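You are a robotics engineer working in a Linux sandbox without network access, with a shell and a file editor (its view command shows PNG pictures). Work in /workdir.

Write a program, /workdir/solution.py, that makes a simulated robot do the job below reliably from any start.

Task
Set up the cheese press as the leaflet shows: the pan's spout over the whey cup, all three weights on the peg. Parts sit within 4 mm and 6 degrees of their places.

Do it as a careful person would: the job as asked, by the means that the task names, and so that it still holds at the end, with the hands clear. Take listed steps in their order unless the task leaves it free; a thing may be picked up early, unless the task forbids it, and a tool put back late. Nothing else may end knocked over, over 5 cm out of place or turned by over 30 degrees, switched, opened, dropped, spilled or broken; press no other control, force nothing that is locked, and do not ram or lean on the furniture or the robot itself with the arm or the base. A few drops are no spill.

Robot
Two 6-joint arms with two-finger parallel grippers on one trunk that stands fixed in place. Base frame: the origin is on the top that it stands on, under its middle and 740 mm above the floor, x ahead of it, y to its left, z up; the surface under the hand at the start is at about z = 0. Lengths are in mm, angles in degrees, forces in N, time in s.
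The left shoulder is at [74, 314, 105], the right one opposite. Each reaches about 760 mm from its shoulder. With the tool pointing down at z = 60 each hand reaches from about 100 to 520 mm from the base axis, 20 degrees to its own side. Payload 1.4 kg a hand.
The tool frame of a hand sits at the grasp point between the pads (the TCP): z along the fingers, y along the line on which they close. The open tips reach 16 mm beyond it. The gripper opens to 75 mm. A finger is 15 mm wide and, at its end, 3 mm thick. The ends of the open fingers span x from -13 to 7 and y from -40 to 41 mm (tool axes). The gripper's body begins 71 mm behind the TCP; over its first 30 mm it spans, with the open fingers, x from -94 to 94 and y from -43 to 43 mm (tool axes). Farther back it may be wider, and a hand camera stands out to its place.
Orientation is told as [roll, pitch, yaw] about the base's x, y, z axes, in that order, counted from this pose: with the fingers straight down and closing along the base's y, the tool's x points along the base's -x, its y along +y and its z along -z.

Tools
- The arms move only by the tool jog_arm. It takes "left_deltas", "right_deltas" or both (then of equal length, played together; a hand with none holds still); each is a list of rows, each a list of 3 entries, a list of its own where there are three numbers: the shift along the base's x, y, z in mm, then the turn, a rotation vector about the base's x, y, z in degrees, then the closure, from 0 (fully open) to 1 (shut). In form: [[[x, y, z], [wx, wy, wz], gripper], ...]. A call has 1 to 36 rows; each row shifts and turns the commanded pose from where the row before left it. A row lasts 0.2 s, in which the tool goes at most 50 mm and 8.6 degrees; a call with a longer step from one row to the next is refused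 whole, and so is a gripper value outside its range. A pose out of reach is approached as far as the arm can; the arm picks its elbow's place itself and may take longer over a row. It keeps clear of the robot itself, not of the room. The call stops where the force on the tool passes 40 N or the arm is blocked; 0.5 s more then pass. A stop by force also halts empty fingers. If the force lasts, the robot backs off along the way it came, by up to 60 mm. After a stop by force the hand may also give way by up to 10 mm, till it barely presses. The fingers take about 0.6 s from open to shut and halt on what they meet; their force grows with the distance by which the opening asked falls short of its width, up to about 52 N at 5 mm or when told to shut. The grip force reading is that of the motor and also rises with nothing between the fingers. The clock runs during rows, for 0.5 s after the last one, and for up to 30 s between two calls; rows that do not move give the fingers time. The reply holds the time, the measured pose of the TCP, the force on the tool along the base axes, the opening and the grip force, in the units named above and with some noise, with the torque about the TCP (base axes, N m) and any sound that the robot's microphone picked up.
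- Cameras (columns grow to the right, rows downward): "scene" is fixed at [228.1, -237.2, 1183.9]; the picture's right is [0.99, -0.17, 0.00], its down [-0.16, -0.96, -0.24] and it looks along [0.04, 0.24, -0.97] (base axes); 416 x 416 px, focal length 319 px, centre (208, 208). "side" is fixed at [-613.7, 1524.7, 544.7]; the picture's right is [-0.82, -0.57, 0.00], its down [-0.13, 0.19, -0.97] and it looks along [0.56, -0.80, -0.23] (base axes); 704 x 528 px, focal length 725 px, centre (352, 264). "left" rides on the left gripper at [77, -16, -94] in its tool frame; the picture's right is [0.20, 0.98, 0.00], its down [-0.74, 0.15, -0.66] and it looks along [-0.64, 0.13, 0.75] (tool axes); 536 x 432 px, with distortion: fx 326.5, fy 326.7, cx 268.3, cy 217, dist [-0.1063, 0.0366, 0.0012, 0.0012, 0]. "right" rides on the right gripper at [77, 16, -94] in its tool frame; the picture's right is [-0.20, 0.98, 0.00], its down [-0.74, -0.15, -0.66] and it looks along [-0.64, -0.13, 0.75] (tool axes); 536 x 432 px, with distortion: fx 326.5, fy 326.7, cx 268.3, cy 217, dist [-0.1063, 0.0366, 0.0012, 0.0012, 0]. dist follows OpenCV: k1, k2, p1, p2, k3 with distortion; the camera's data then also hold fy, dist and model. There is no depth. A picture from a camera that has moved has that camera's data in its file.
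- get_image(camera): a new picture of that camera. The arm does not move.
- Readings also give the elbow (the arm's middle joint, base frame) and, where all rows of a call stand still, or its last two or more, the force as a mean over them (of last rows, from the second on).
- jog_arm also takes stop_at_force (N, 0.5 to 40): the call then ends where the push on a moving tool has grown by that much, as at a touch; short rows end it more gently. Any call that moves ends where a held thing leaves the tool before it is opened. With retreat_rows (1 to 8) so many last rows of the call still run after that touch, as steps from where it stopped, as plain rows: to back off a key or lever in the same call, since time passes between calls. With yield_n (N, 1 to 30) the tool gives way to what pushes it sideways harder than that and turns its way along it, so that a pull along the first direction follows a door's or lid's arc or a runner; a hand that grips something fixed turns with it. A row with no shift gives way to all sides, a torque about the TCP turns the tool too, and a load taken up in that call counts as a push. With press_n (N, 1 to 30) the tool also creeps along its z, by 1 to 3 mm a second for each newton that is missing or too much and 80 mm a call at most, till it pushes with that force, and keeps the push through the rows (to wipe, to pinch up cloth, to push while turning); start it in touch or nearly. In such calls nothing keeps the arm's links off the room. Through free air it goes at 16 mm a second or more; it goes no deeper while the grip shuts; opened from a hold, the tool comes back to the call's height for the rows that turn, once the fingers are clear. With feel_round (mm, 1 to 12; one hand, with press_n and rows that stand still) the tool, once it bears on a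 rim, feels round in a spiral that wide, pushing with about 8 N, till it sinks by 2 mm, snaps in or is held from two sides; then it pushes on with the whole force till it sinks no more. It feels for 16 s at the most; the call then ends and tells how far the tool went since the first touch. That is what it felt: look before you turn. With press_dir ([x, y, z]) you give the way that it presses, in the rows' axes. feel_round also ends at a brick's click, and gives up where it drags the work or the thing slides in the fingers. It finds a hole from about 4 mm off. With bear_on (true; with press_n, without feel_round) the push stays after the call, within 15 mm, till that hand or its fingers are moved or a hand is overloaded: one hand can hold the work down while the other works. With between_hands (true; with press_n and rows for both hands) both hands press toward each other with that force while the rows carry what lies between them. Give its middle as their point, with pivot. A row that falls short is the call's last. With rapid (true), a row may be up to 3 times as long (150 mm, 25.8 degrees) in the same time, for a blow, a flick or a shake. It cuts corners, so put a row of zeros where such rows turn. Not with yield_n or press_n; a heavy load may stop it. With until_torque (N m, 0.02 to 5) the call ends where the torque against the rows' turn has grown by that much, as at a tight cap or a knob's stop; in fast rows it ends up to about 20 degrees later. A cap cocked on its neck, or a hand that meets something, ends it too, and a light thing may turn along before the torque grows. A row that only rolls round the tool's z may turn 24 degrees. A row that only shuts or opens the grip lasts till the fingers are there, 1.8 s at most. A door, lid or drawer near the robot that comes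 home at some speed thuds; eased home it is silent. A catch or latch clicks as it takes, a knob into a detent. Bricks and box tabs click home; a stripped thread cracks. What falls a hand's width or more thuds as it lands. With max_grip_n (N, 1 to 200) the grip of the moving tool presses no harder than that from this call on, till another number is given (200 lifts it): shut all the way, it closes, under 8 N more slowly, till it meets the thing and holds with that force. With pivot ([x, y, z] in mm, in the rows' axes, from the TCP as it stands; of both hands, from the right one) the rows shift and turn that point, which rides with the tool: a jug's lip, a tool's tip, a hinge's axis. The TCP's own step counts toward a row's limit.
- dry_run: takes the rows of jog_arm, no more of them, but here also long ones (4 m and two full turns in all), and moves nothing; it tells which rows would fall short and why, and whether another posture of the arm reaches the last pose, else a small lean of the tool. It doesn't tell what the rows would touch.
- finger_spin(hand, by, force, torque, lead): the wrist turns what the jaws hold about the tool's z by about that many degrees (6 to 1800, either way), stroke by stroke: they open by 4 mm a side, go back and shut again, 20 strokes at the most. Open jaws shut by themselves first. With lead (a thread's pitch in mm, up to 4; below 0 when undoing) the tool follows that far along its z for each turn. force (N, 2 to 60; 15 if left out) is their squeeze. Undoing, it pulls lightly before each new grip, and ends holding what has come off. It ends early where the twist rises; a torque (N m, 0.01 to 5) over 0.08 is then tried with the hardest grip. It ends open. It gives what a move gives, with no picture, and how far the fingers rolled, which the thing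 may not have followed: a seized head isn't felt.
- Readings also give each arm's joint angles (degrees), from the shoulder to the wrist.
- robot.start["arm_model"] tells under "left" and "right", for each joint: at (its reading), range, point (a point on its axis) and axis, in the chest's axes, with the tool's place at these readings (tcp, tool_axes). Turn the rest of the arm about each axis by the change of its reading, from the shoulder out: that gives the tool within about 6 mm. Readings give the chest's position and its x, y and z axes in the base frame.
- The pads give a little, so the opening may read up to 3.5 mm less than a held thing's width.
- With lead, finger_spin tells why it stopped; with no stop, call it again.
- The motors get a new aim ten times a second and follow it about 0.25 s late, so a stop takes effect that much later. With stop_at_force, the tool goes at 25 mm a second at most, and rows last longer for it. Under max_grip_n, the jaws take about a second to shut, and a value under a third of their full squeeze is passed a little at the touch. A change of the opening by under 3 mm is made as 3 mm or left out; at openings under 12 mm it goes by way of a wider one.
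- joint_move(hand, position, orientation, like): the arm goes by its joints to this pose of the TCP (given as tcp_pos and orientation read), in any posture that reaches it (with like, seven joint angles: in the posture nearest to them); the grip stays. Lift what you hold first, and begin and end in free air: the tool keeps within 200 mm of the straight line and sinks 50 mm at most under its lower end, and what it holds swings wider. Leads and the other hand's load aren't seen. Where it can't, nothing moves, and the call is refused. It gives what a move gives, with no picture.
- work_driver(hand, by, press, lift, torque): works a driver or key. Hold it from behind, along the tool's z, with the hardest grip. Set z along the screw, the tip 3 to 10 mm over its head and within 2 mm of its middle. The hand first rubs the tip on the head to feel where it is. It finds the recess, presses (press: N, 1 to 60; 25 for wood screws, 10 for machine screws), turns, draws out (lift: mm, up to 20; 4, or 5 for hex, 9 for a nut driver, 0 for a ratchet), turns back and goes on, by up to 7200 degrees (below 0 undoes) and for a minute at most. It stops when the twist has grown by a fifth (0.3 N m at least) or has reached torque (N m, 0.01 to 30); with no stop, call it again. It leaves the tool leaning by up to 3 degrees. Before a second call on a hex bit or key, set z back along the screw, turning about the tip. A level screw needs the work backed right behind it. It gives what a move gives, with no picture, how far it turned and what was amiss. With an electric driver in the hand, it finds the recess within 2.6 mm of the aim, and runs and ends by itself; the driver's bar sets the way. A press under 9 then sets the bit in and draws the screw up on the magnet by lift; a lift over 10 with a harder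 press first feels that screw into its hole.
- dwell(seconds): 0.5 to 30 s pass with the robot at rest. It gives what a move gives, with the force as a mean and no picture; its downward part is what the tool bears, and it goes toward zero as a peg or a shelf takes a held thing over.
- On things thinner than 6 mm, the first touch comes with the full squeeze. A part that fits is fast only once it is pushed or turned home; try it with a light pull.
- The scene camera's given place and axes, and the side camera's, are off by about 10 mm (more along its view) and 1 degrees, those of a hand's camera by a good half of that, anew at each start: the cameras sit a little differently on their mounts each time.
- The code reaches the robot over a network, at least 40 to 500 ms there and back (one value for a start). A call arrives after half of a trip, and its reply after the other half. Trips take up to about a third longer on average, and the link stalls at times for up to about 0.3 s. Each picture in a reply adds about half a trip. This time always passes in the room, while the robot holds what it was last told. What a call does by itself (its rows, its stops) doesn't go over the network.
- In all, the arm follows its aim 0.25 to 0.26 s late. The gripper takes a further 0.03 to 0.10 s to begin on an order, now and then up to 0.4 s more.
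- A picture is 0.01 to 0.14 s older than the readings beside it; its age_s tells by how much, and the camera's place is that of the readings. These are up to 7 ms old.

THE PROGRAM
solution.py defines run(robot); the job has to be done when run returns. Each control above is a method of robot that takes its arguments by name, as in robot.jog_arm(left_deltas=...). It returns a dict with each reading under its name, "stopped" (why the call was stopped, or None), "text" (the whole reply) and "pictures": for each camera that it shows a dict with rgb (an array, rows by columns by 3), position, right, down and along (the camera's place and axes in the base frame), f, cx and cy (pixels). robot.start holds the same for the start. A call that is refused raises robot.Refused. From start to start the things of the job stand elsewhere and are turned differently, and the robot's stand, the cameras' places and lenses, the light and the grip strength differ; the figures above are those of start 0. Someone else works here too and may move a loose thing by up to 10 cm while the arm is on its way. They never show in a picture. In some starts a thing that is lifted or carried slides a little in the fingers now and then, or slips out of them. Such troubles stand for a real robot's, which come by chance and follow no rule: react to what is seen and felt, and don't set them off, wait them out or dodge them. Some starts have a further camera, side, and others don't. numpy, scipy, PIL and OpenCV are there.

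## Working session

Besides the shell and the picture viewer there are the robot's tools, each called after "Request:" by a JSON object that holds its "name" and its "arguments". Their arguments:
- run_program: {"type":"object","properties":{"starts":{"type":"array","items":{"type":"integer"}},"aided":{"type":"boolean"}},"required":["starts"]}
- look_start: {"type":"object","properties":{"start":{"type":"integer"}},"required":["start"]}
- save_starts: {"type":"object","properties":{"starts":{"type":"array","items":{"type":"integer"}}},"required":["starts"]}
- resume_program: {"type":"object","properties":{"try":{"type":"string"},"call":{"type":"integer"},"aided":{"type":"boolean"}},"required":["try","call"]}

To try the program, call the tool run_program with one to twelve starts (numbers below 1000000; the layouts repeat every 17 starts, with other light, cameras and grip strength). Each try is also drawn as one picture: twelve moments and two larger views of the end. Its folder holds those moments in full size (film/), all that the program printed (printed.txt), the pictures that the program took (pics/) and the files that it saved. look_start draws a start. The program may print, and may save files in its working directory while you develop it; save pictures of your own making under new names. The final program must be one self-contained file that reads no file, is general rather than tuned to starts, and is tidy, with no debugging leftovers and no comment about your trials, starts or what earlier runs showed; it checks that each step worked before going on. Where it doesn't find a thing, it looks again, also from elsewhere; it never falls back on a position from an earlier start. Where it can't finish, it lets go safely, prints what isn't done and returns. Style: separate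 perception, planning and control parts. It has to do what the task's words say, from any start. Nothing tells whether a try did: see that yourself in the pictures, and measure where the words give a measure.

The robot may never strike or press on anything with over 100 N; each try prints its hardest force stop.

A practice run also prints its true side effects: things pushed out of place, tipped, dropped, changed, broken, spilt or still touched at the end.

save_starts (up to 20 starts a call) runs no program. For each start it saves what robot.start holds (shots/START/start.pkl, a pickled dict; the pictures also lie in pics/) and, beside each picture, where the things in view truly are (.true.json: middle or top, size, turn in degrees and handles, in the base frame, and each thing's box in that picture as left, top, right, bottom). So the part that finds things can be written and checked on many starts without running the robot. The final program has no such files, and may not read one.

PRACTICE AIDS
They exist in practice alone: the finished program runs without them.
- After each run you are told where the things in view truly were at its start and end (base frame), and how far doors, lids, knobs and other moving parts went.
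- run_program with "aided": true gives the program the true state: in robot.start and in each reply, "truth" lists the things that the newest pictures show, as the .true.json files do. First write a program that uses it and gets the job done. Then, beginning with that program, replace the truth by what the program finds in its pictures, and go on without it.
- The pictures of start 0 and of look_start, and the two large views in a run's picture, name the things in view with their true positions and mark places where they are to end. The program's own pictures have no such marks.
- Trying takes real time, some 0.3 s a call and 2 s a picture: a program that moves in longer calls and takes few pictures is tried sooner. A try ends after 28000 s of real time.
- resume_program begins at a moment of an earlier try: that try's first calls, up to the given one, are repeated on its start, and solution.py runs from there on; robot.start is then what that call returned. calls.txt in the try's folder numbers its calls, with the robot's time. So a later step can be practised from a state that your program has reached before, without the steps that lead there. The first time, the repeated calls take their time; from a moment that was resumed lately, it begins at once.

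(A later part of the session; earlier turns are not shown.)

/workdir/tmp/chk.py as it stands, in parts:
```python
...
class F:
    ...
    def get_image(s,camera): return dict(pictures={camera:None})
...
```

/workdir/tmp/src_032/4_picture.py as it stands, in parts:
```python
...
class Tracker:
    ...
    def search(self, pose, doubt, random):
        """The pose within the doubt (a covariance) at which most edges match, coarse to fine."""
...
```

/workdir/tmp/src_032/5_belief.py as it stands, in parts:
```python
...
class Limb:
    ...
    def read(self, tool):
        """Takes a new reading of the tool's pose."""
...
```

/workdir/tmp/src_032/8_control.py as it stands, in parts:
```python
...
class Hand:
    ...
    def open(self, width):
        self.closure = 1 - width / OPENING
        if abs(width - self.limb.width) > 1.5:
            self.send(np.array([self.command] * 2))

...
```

View /workdir/runs/032_start1100/film.png

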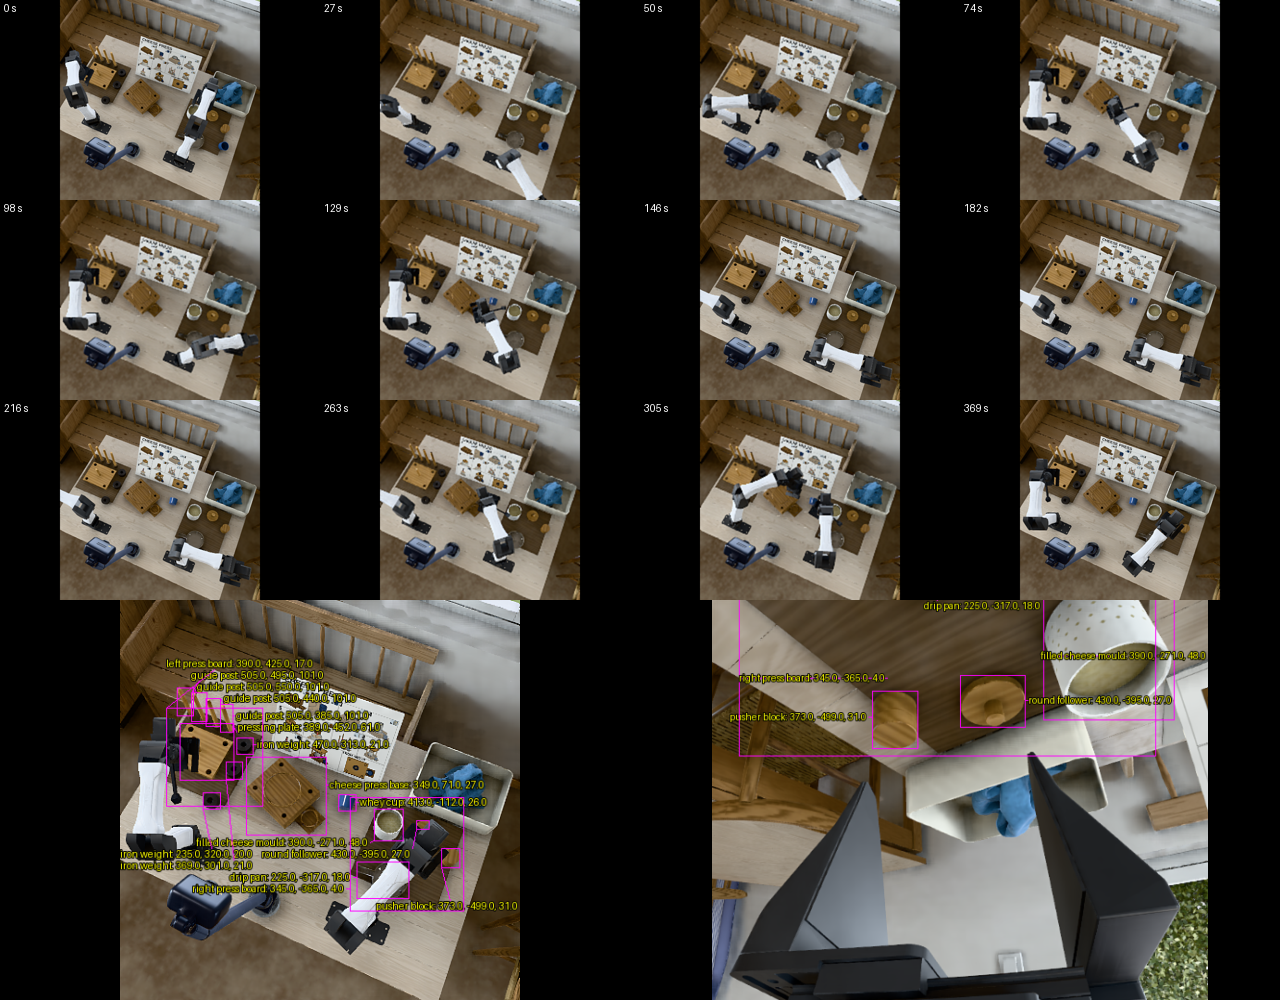

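```bash
cd /workdir && python3 - <<'EOF'
import cv2,numpy as np
d='runs/032_start1100/pics/'
names=['047_right','055_right','066_right','072_right','075_right','079_left','089_right','093_right','097_left']
ims=[]
for n in names:
    im=cv2.imread(d+n+'.png');cv2.putText(im,n,(5,22),0,.7,(0,255,255),2);ims.append(im)
cv2.imwrite('tmp/a.png',np.vstack([np.hstack(ims[i:i+3]) for i in (0,3,6)]))
EOF
cat src/2_parts.py
```

```text
# ======================================================================================
# The parts of the press, each in its own frame: origin in the middle of its foot, z up
# ======================================================================================

Rim = namedtuple('Rim', 'radius z x y', defaults=(0, 0))
Wall = namedtuple('Wall', 'radius low high x y flare', defaults=(0, 0, 0))


def loop(xs, ys, z):
    """The four sides of a level rectangle."""
    corners = [(xs[i], ys[j], z) for i, j in ((0, 0), (1, 0), (1, 1), (0, 1), (0, 0))]
    return list(zip(corners, corners[1:]))


def box_lines(xs, ys, zs):
    uprights = [((x, y, zs[0]), (x, y, zs[1])) for x in xs for y in ys]
    return loop(xs, ys, zs[0]) + loop(xs, ys, zs[1]) + uprights


class Shape:
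    """Solids that hide and collide, and the edges that show in a picture."""

    def __init__(self, solids, rims=(), walls=(), lines=()):
        self.solids, self.rims, self.walls, self.lines = solids, rims, walls, list(lines)
        corners = np.concatenate([s.corners for s in solids] or [np.reshape(self.lines, (-1, 3))])
        self.middle, self.half = (corners.min(0) + corners.max(0)) / 2, np.ptp(corners, axis=0) / 2
        self.reach = norm(corners - self.middle, axis=1).max()

    def distance(self, points):
        return np.min([solid.distance(points) for solid in self.solids], axis=0)

    def balls(self):
        return np.concatenate([solid.balls() for solid in self.solids])

    def outline(self, eye, step):
        """Points about a step apart on the edges as seen from the eye, and the edges' directions."""
        points, directions, lines = [], [], list(self.lines)
        for radius, z, x, y in self.rims:
            spokes = ring(1, 0, max(8, int(2 * np.pi * radius / step)))
            points.append(spokes * radius + (x, y, z))
            directions.append(np.cross((0, 0, 1), spokes))
        for radius, low, high, x, y, flare in self.walls:
            toward = eye[:2] - (x, y)
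            cosine = (radius + flare * (eye[2] - low) / (high - low)) / (norm(toward) + 1e-9)
            for angle in bearing(toward) * DEG + np.arccos(np.clip(cosine, -1, 1)) * np.array([-1, 1]):
                lines.append([(x + r * np.cos(angle), y + r * np.sin(angle), z)
                              for r, z in ((radius, low), (radius + flare, high))])
        for start, end in np.array(lines, float):
            along, length = end - start, norm(end - start)
            seen = norm(np.cross(along, start - eye)) / norm(start - eye)
            count = int(seen / step + .7)
            points.append(start + along * (np.arange(count)[:, None] + .5) / max(count, 1))
            directions.append(np.tile(along / length, (count, 1)))
        return np.concatenate(points), np.concatenate(directions)


def spout_lines():
    sides = [((59, s * y, z), (111, s * y, z - 1)) for s in (-1, 1) for y, z in ((11.2, 16), (8.2, 16), (11.2, 4))]
    return sides + [((111, s * 11.2, 3), (111, s * 11.2, 15)) for s in (-1, 1)] + [((111, -11, 3), (111, 11, 3))]


HOLES = mesh((-72, 72), (-62, 62))
CUP_SEAT = 128

# period: the turn after which a part looks the same (0 if round). spots: points by their colours.
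# A grip pinches at a height, aside of the axis (on a wall) or across it, with the tool leaning.
Kind = namedtuple('Kind', 'name shape period spots rest mass grip', defaults=(0, None))
Grip = namedtuple('Grip', 'width opening force heights leans aside headings',
                  defaults=((0,), tuple(range(0, 360, 10))))

BASE = Kind('base', Shape(
    [Box((-95, 95), (-85, 85), (0, 50)), Box((95, 168), (-40, 40), (0, 6)),
     Tube(65, 50, 52.8, 60), Tube(32, 6, 10.3, 26.4, CUP_SEAT)],
    rims=[Rim(8.2, 50, *hole) for hole in HOLES]
    + [Rim(59.9, 52.8), Rim(65.4, 52.8), Rim(65.2, 50), Rim(26.4, 10.3, CUP_SEAT), Rim(32, 10.3, CUP_SEAT)],
    lines=box_lines((-95, 95), (-85, 85), (0, 50)) + loop((95, 168), (-40, 40), 6) + loop((95, 168), (-40, 40), 0)),
    360, {'wood': np.r_[ring(76, 50, 12), ring(40, 50, 4)]}, 0)
CUP = Kind('whey cup', Shape(
    [Tube(24.4, 0, 20, 22), Tube(26.2, 20, 38, 23.5), Tube(27.9, 38, 40, 24.8), Tube(24, 0, 3)],
    rims=[Rim(27.9, 40), Rim(24.8, 40), Rim(24.4, 0)], walls=[Wall(24.4, 0, 40, flare=3.5)]),
    0, {'blue': ring(18, 40, 10)}, 7, .03, Grip(55, 75, 14, (32,), (0, 10, 20, 30, 40)))
PAN = Kind('drip pan', Shape(
    [Tube(58.5, 0, 20, 55.3), Tube(58, 0, 6), Box((57, 111), (-11.2, 11.2), (4, 15))],
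    rims=[Rim(58.5, 20), Rim(55.3, 20), Rim(58.5, 0)], walls=[Wall(58.5, 0, 20)], lines=spout_lines()),
    360, {'steel': np.r_[ring(42, 15, 10), ring(15, 15, 4)]}, 7, .1,
    Grip(3, 24, 60, (24,), (0, 10, 20, 30, 40), (-56.9, 56.9), tuple(range(30, 360, 60))))
SPOUT = Shape(PAN.shape.solids, lines=spout_lines())
MOULD = Kind('cheese mould', Shape(
    [Tube(44, 0, 80, 40.8), Tube(41, 0, 55)],
    rims=[Rim(44, 80), Rim(40.8, 80), Rim(44, 0)], walls=[Wall(44, 0, 80)]),
    0, {'pale': np.r_[ring(36, 80, 10), ring(25, 25, 6)], 'curd': ring(20, 58, 8)}, 7, .3,
    Grip(3, 26, 60, (71,), (0, 10, 20, 30, 40), (-42.4, 42.4)))
FOLLOWER = Kind('follower', Shape(
    [Tube(39, 1, 11), Tube(11, 11, 34), Tube(8, 34, 37)],
    rims=[Rim(39, 1.2), Rim(39, 11), Rim(11, 11.5), Rim(11, 34), Rim(8.1, 37)],
    walls=[Wall(39, 1, 11), Wall(11, 12, 34)]),
    0, {'wood': np.r_[ring(31, 11, 10), ring(10, 20, 3)]}, 7, .04, Grip(22, 44, 40, (30,), (0, 10, 20, 30, 40, 50)))
BLOCK = Kind('pusher block', Shape(
    [Tube(26, 0, 45)], rims=[Rim(26, .6), Rim(25.7, 44.9)], walls=[Wall(26, .6, 44)]),
    0, {'wood': np.r_[ring(18, 45, 8), ring(15, 12, 5)]}, 7, .06, Grip(52, 68, 40, (29,), (0, 10, 20, 30, 40, 50)))
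POST = Kind('guide post', Shape(
    [Tube(8, 3, 182), Tube(5, 0, 185)],
    rims=[Rim(8, 182), Rim(5, 185), Rim(8, 3), Rim(5, 0)], walls=[Wall(8, 3, 182)]),
    0, {'wood': np.linspace((0, 0, 40), (0, 0, 178), 14)}, 8, .025, Grip(16, 44, 60, (125, 140, 155), (20, 30, 40, 50)))
PLATE = Kind('pressing plate', Shape(
    [Box((-95, 95), (-80, 80), (0, 13.6)), Tube(7.8, 13, 102), Tube(5, 102, 105)],
    rims=[Rim(10.2, 13.6, *hole) for hole in HOLES] + [Rim(7.8, 13.6), Rim(7.8, 102), Rim(5, 105)],
    walls=[Wall(7.8, 14, 102)], lines=box_lines((-95, 95), (-80, 80), (0, 13.6))),
    180, {'wood': np.r_[ring(72, 14, 12), ring(35, 14, 4)]}, 8, .28, Grip(16, 50, 60, (70, 85), (30, 40, 45, 50, 55)))
WEIGHT = Kind('weight', Shape(
    [Tube(27, 1, 25, 11), Tube(26, 25, 26, 10.7), Tube(12, 0, 24, 8.8)],
    rims=[Rim(27, 1), Rim(26, 26), Rim(10.7, 26)], walls=[Wall(27, 1, 25)]),
    0, {'iron': np.r_[ring(19, 26, 10), ring(15, 8, 4)]}, 7, .41,
    Grip(54, 75, 60, (21,), (0, 10, 20, 30, 35, 40, 45, 50)))

SOCKETS = np.arange(4) * 55.


def rack(xs, filled):
    """A row of sockets on a board, with or without posts in them."""
    solids = [Tube(15.7, 0, 24, 8.5, x) for x in xs] + [Tube(8, 0, 185, x=x) for x in xs if filled]
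    rims = [Rim(r, z, x) for x in xs for r, z in ((15.7, 0), (15.7, 24), (8, 24)) + ((8, 183),) * filled]
    walls = [Wall(r, low, high, x) for x in xs for r, low, high in ((15.7, 0, 24),) + ((8, 24, 182),) * filled]
    return Shape(solids, rims, walls)


RACK = Kind('rack of posts', rack(SOCKETS, True), 360, {**POST.spots, 'dark': ring(14, 3, 8)}, 8)
```

View /workdir/tmp/a.png

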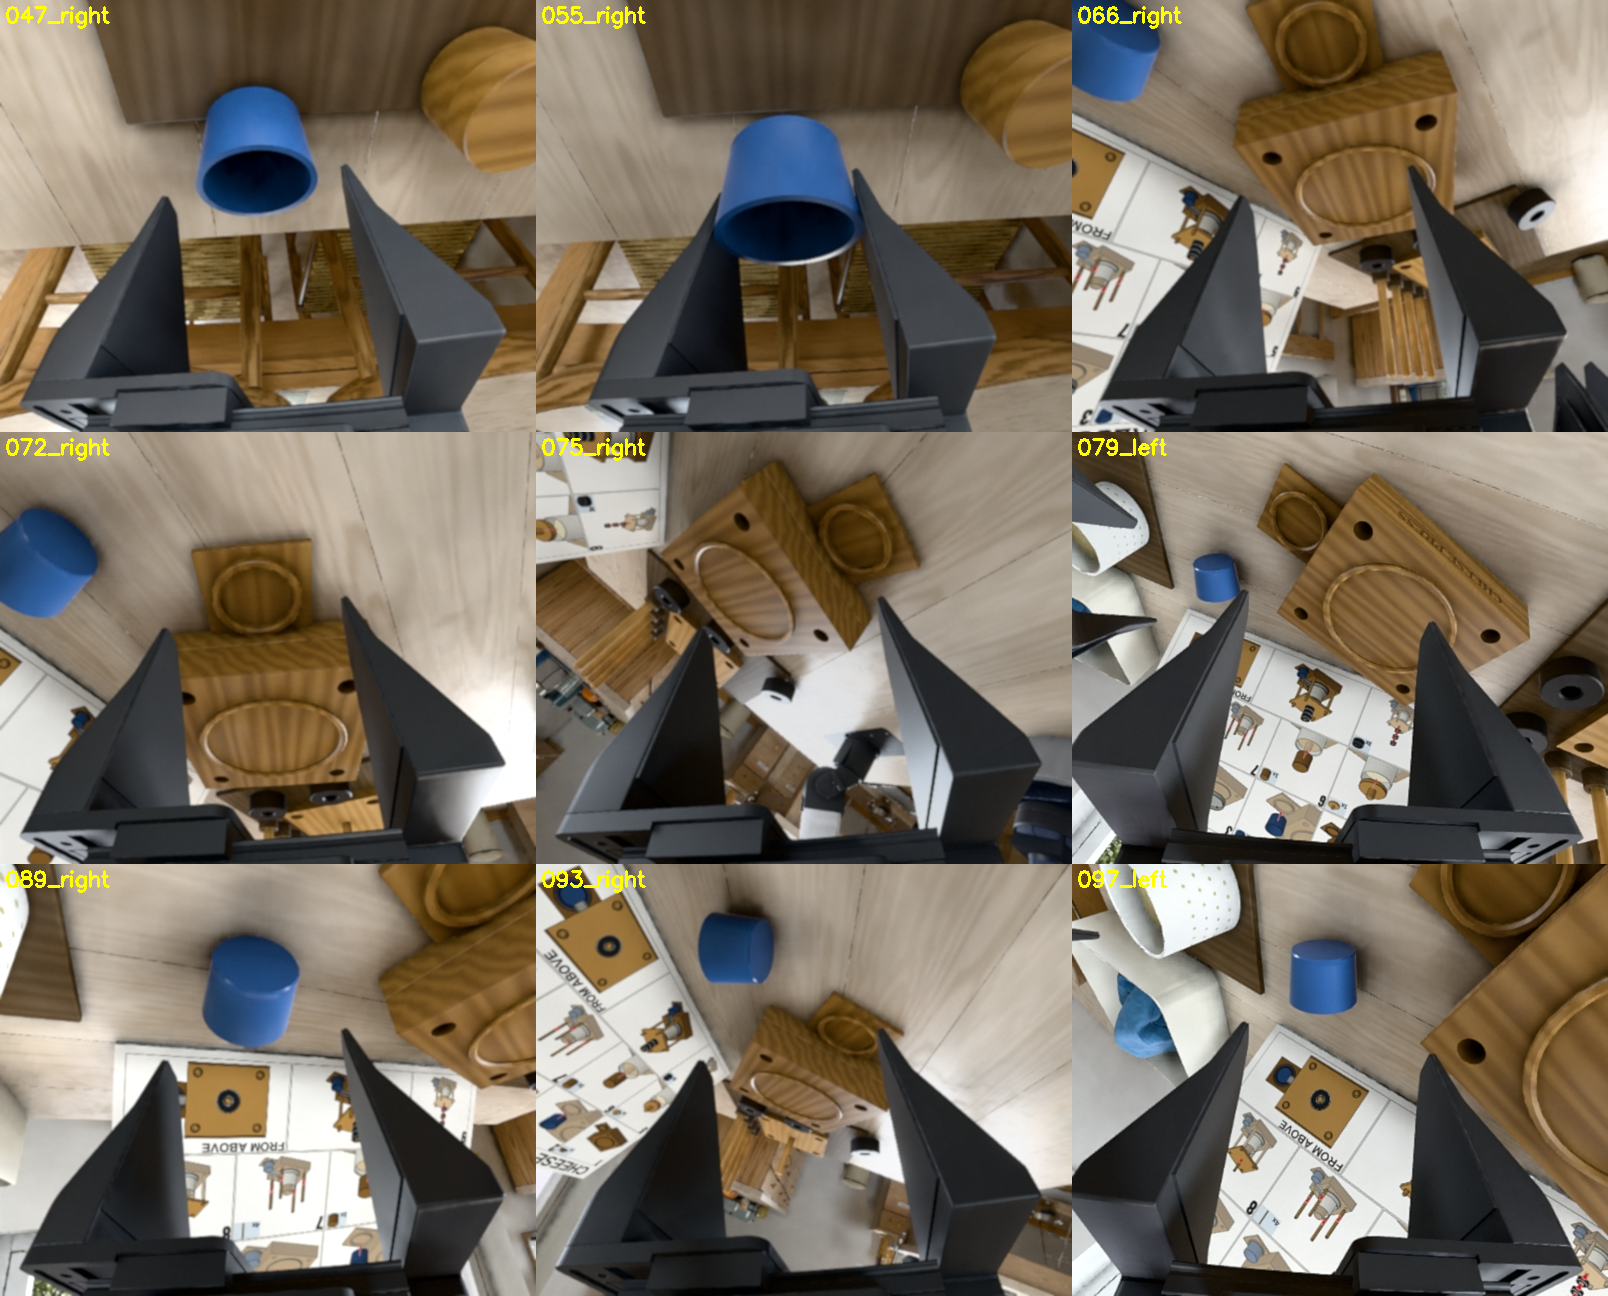

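```bash
cd /workdir && cat > tmp/before.py <<'EOF'
import cv2,numpy as np,glob,sys
rows=[]
for a in sys.argv[1:]:
    run,n=a.split(':');n=int(n)
    fs=sorted(glob.glob(f'/workdir/runs/{run}/pics/*.png'),key=lambda f:int(f.split('/')[-1].split('_')[0]))
    i=[int(f.split('/')[-1].split('_')[0]) for f in fs].index(n)
    ims=[]
    for f in fs[i-6:i+1]:
        im=cv2.resize(cv2.imread(f),(268,216),interpolation=cv2.INTER_AREA);cv2.putText(im,run[-4:]+' '+f.split('/')[-1][:-4],(3,14),0,.5,(0,255,255),2);ims.append(im)
    rows.append(np.hstack(ims))
cv2.imwrite('/workdir/tmp/a.png',np.vstack(rows))
EOF
python3 tmp/before.py 032_start1102:66 032_start1102:701 032_start1102:795 032_start1102:912 032_start1103:759 032_start1108:873 032_start1109:671 032_start1109:703
```

```text
(no output)
```

View /workdir/tmp/a.png

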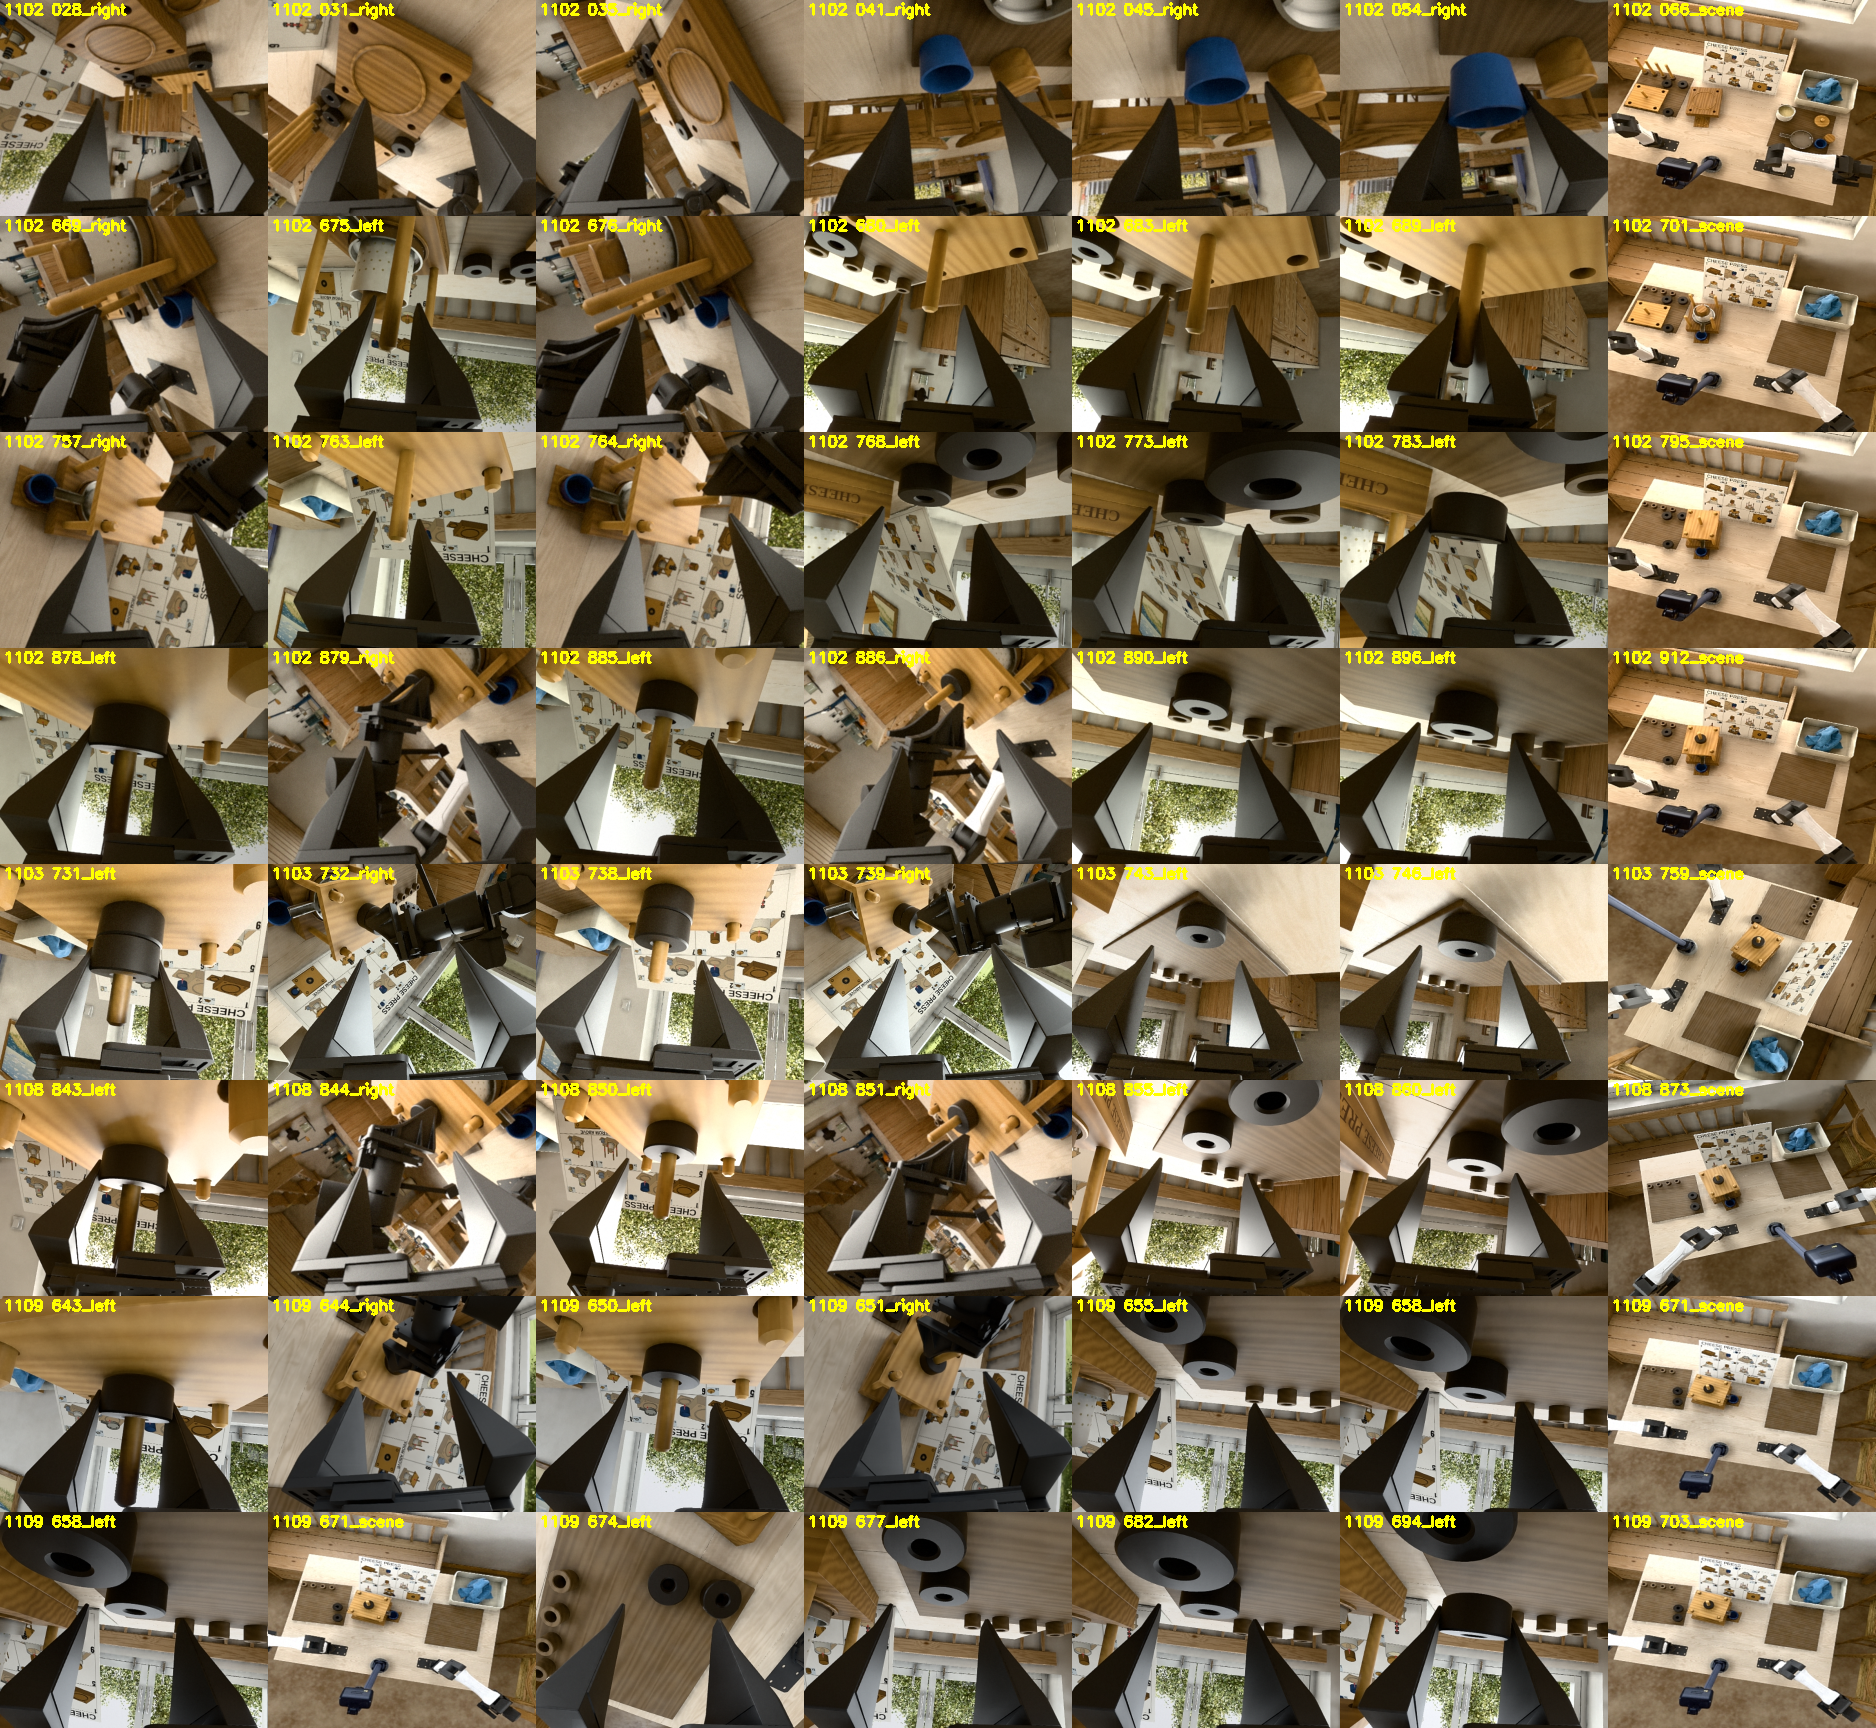

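```bash
cd /workdir && python3 - <<'EOF'
import glob,re
from collections import Counter
C=Counter();N=Counter()
for d in sorted(glob.glob('runs/0*_start*')):
    k=int(d[5:8])
    if k<14: continue
    try: L=open(d+'/out.txt').read().split('\n')
    except: continue
    stress=any('STRESS' in l for l in L)
    cur=None;mv=None;out=[]
    for i,l in enumerate(L):
        m=re.match(r'pick (\w+)',l)
        if m: cur=m.group(1);N[cur]+=1;start=i
        if re.search(r'! .*(left the|slip|no longer|lost|leaves)',l) or 'slid through' in l:
            C[cur]+=1
            sh=[x for x in L[start:i] if ' shut ' in x]
            mv=[x for x in L[start:i] if x.startswith('  move')]
            out.append(f"{cur} {l.strip()[:60]} | {sh[-1].strip()[-24:] if sh else ''} | {mv[-1].strip()[-70:] if mv else 'in lift'}")
    if out: print(d[5:],'STRESS' if stress else '');[print('    ',o) for o in out]
print(N,C)
EOF
```

```text
018_start122 
     cup #40 ! stopped in row 7 (right hand): the held thing left the | t r (14,) -> w54.1 f13.6 | in lift
     mou #259 ! stopped in row 6 (left hand): the held thing left the | ut l (60,) -> w4.7 f54.8 | in lift
     pla #748 ! stopped in row 5 (left hand): the held thing left the | t l (60,) -> w15.1 f54.9 | .7 168. ] value 1.99 lean 40 grasp [ 0.  0. 70.] held [ 1.5  0.4 70.3]
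     wei #1002 ! stopped in row 7 (left hand): the held thing left th | t l (60,) -> w55.4 f54.9 | in lift
018_start123 
     wei #672 ! stopped in row 7 (left hand): the held thing left the | t l (60,) -> w55.2 f56.3 | in lift
019_start208 STRESS
     pos #476 ! stopped in row 3 (left hand): the held thing left the | t l (30,) -> w14.5 f29.6 | in lift
019_start211 STRESS
     pos #349 ! stopped in row 10 (left hand): the held thing left th | t l (30,) -> w14.7 f26.3 | in lift
019_start212 
     mou #217 ! stopped in row 7 (right hand): the held thing left th | ut r (60,) -> w4.2 f56.0 | in lift
019_start213 STRESS
     pos #337 ! stopped in row 3 (left hand): the held thing left the | t l (30,) -> w13.4 f30.3 | in lift
021_start217 
     wei #652 ! stopped in row 6 (left hand): the held thing left the | t l (60,) -> w54.6 f52.2 | in lift
021_start226 
     wei #794 ! stopped in row 7 (left hand): the held thing left the | t l (60,) -> w53.9 f55.1 | in lift
022_start229 STRESS
     pos TROUBLE in pick: Trouble('the guide post slid through the fi | t l (30,) -> w14.8 f26.7 | in lift
     pos TROUBLE in pick: Trouble('the guide post slid through the fi | t l (30,) -> w15.2 f26.8 | in lift
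022_start230 STRESS
     pos TROUBLE in pick: Trouble('the guide post slid through the fi | t l (30,) -> w14.8 f26.4 | in lift
023_start238 STRESS
     pan #144 ! stopped in row 5 (left hand): the held thing left the | ut l (60,) -> w3.1 f52.4 |  value 1.49 lean 20 grasp [ 28.4 -49.3  24. ] held [ 26.9 -51.   25.4]
024_start244 STRESS
     pan #90 ! stopped in row 5 (left hand): the held thing left the  | ut l (60,) -> w2.0 f50.1 | in lift
024_start245 STRESS
     pan #89 ! stopped in row 5 (right hand): the held thing left the | ut r (60,) -> w3.0 f60.8 |  value 1.74 lean 20 grasp [-28.5  49.3  24. ] held [-27.3  49.6  23.5]
027_start1015 
     pan #83 ! stopped in row 7 (right hand): the held thing left the | ut r (60,) -> w3.3 f56.1 | in lift
031_start1078 
     wei #711 ! stopped in row 7 (left hand): the held thing left the | t l (60,) -> w55.2 f60.3 | in lift
     wei #742 ! stopped in row 6 (left hand): the held thing left the | t l (60,) -> w55.0 f59.6 | in lift
Counter({'pos': 313, 'wei': 249, 'cup': 112, 'pan': 98, 'fol': 96, 'blo': 95, 'mou': 92, 'pla': 71}) Counter({'wei': 6, 'pos': 6, 'pan': 4, 'mou': 2, 'cup': 1, 'pla': 1})
```

```bash
cd /workdir && cmp solution.py tmp/final_032.py && cat > solution.py <<'EOF'
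def run(robot):
    s = robot.start
    print(s.get('stopped'))
    print(s['text'][:1500])
    for _ in range(2):
        t = robot.get_image(camera='scene')
        print(t.get('time_s'), [(x['name'], x['centre'], x['tilt'], x['yaw']) for x in t.get('truth', []) if 'cup' in x['name']])
EOF
```

```text
(no output)
```

Request:
{"name": "resume_program", "arguments": {"try": "032_start1100", "call": 43, "aided": true}}

```text
start 1100: the program ran to its end; ended at 110 s after 2 calls; force stops 0; side effects: none; picture: runs/033_start1100/film.png
truly, at the start (base frame, mm): cheese press base middle [349.0, 71.0, 27.0], turned -111.0 degrees; guide post middle [505.0, 550.0, 101.0], turned -90.0 degrees; guide post middle [505.0, 495.0, 101.0], turned -90.0 degrees; guide post middle [505.0, 440.0, 101.0], turned -90.0 degrees; guide post middle [505.0, 385.0, 101.0], turned -90.0 degrees; whey cup middle [261.0, -525.0, 26.0], turned -12.0 degrees; drip pan middle [225.0, -317.0, 18.0], turned 95.0 degrees; filled cheese mould middle [390.0, -271.0, 48.0], turned -172.0 degrees; round follower middle [430.0, -395.0, 27.0], turned -90.0 degrees; pusher block middle [373.0, -499.0, 31.0], turned -168.0 degrees; pressing plate middle [389.0, 452.0, 61.0], turned -90.0 degrees; iron weight middle [235.0, 320.0, 20.0], turned -89.0 degrees; iron weight middle [369.0, 301.0, 21.0], turned -127.0 degrees; iron weight middle [470.0, 313.0, 21.0], turned -90.0 degrees; right press board middle [345.0, -365.0, 4.0], turned -90.0 degrees; left press board middle [390.0, 425.0, 17.0], turned -90.0 degrees
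truly, at the end (base frame, mm): cheese press base middle [349.0, 71.0, 27.0], turned -111.0 degrees; guide post middle [505.0, 550.0, 101.0], turned -90.0 degrees; guide post middle [505.0, 495.0, 101.0], turned -90.0 degrees; guide post middle [505.0, 440.0, 101.0], turned -90.0 degrees; guide post middle [505.0, 385.0, 101.0], turned -90.0 degrees; whey cup middle [414.0, -115.0, 26.0], turned -83.0 degrees; drip pan middle [225.0, -317.0, 18.0], turned 95.0 degrees; filled cheese mould middle [390.0, -271.0, 48.0], turned -172.0 degrees; round follower middle [430.0, -395.0, 27.0], turned -90.0 degrees; pusher block middle [373.0, -499.0, 31.0], turned -168.0 degrees; pressing plate middle [389.0, 452.0, 61.0], turned -90.0 degrees; iron weight middle [235.0, 320.0, 20.0], turned -89.0 degrees; iron weight middle [369.0, 301.0, 21.0], turned -127.0 degrees; iron weight middle [470.0, 313.0, 21.0], turned -90.0 degrees; left press board middle [390.0, 425.0, 17.0], turned -90.0 degrees; cheese press leaflet middle [612.0, 20.0, 133.0], turned -88.0 degrees
stopped in row 35 (right hand): the held thing left the tool; the commanded pose is now the measured one
time_s: 108.9
left_tcp_pos: [247.9, 372.6, 215.0]
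left_orientation: [0.9, -22.6, 18.9]
left_ft_force: [0.7, 0.5, 0.1]
left_ft_torque: [-0.03, -0.03, -0.02]
left_grip_width: 75.1
left_finger_force: 0.1
left_joint angles: [-20.6, -22.2, 0.0, 101.5, 78.1, 90.3, -1.5]
left_elbow: [-15.0, 271.9, 349.2]
right_tcp_pos: [317.2, -20.2, 123.9]
right_orientation: [-3.4, -18.1, 66.0]
right_ft_force: [-2.0, -2.9, -1.6]
right_ft_torque: [0.03, 0.0, 0.05]
right_grip_width: 24.9
right_finger_force: 0.1
right_joint angles: [48.4, 15.9, 0.0, 86.3, 59.5, 87.8, -16.8]
right_elbow: [121.2, -231.1, 359.2]
right joints allow a turn about the tool's z of: [140.0, -100.0]
chest position: [-0.0, 0.1, 104.9]
chest axes: [[1.0, 0.0, 0.0], [0.0, 1.0, 0.0], [0.0, 0.0, 1.0]]
stopped in row 35 (right hand): the held thing left the tool; the commanded pose is now the measured one
None [('whey cup', [416.0, -136.0, 26.0], 84, -82.0)]
None [('whey cup', [414.0, -121.0, 26.0], 84, -83.0)]
```

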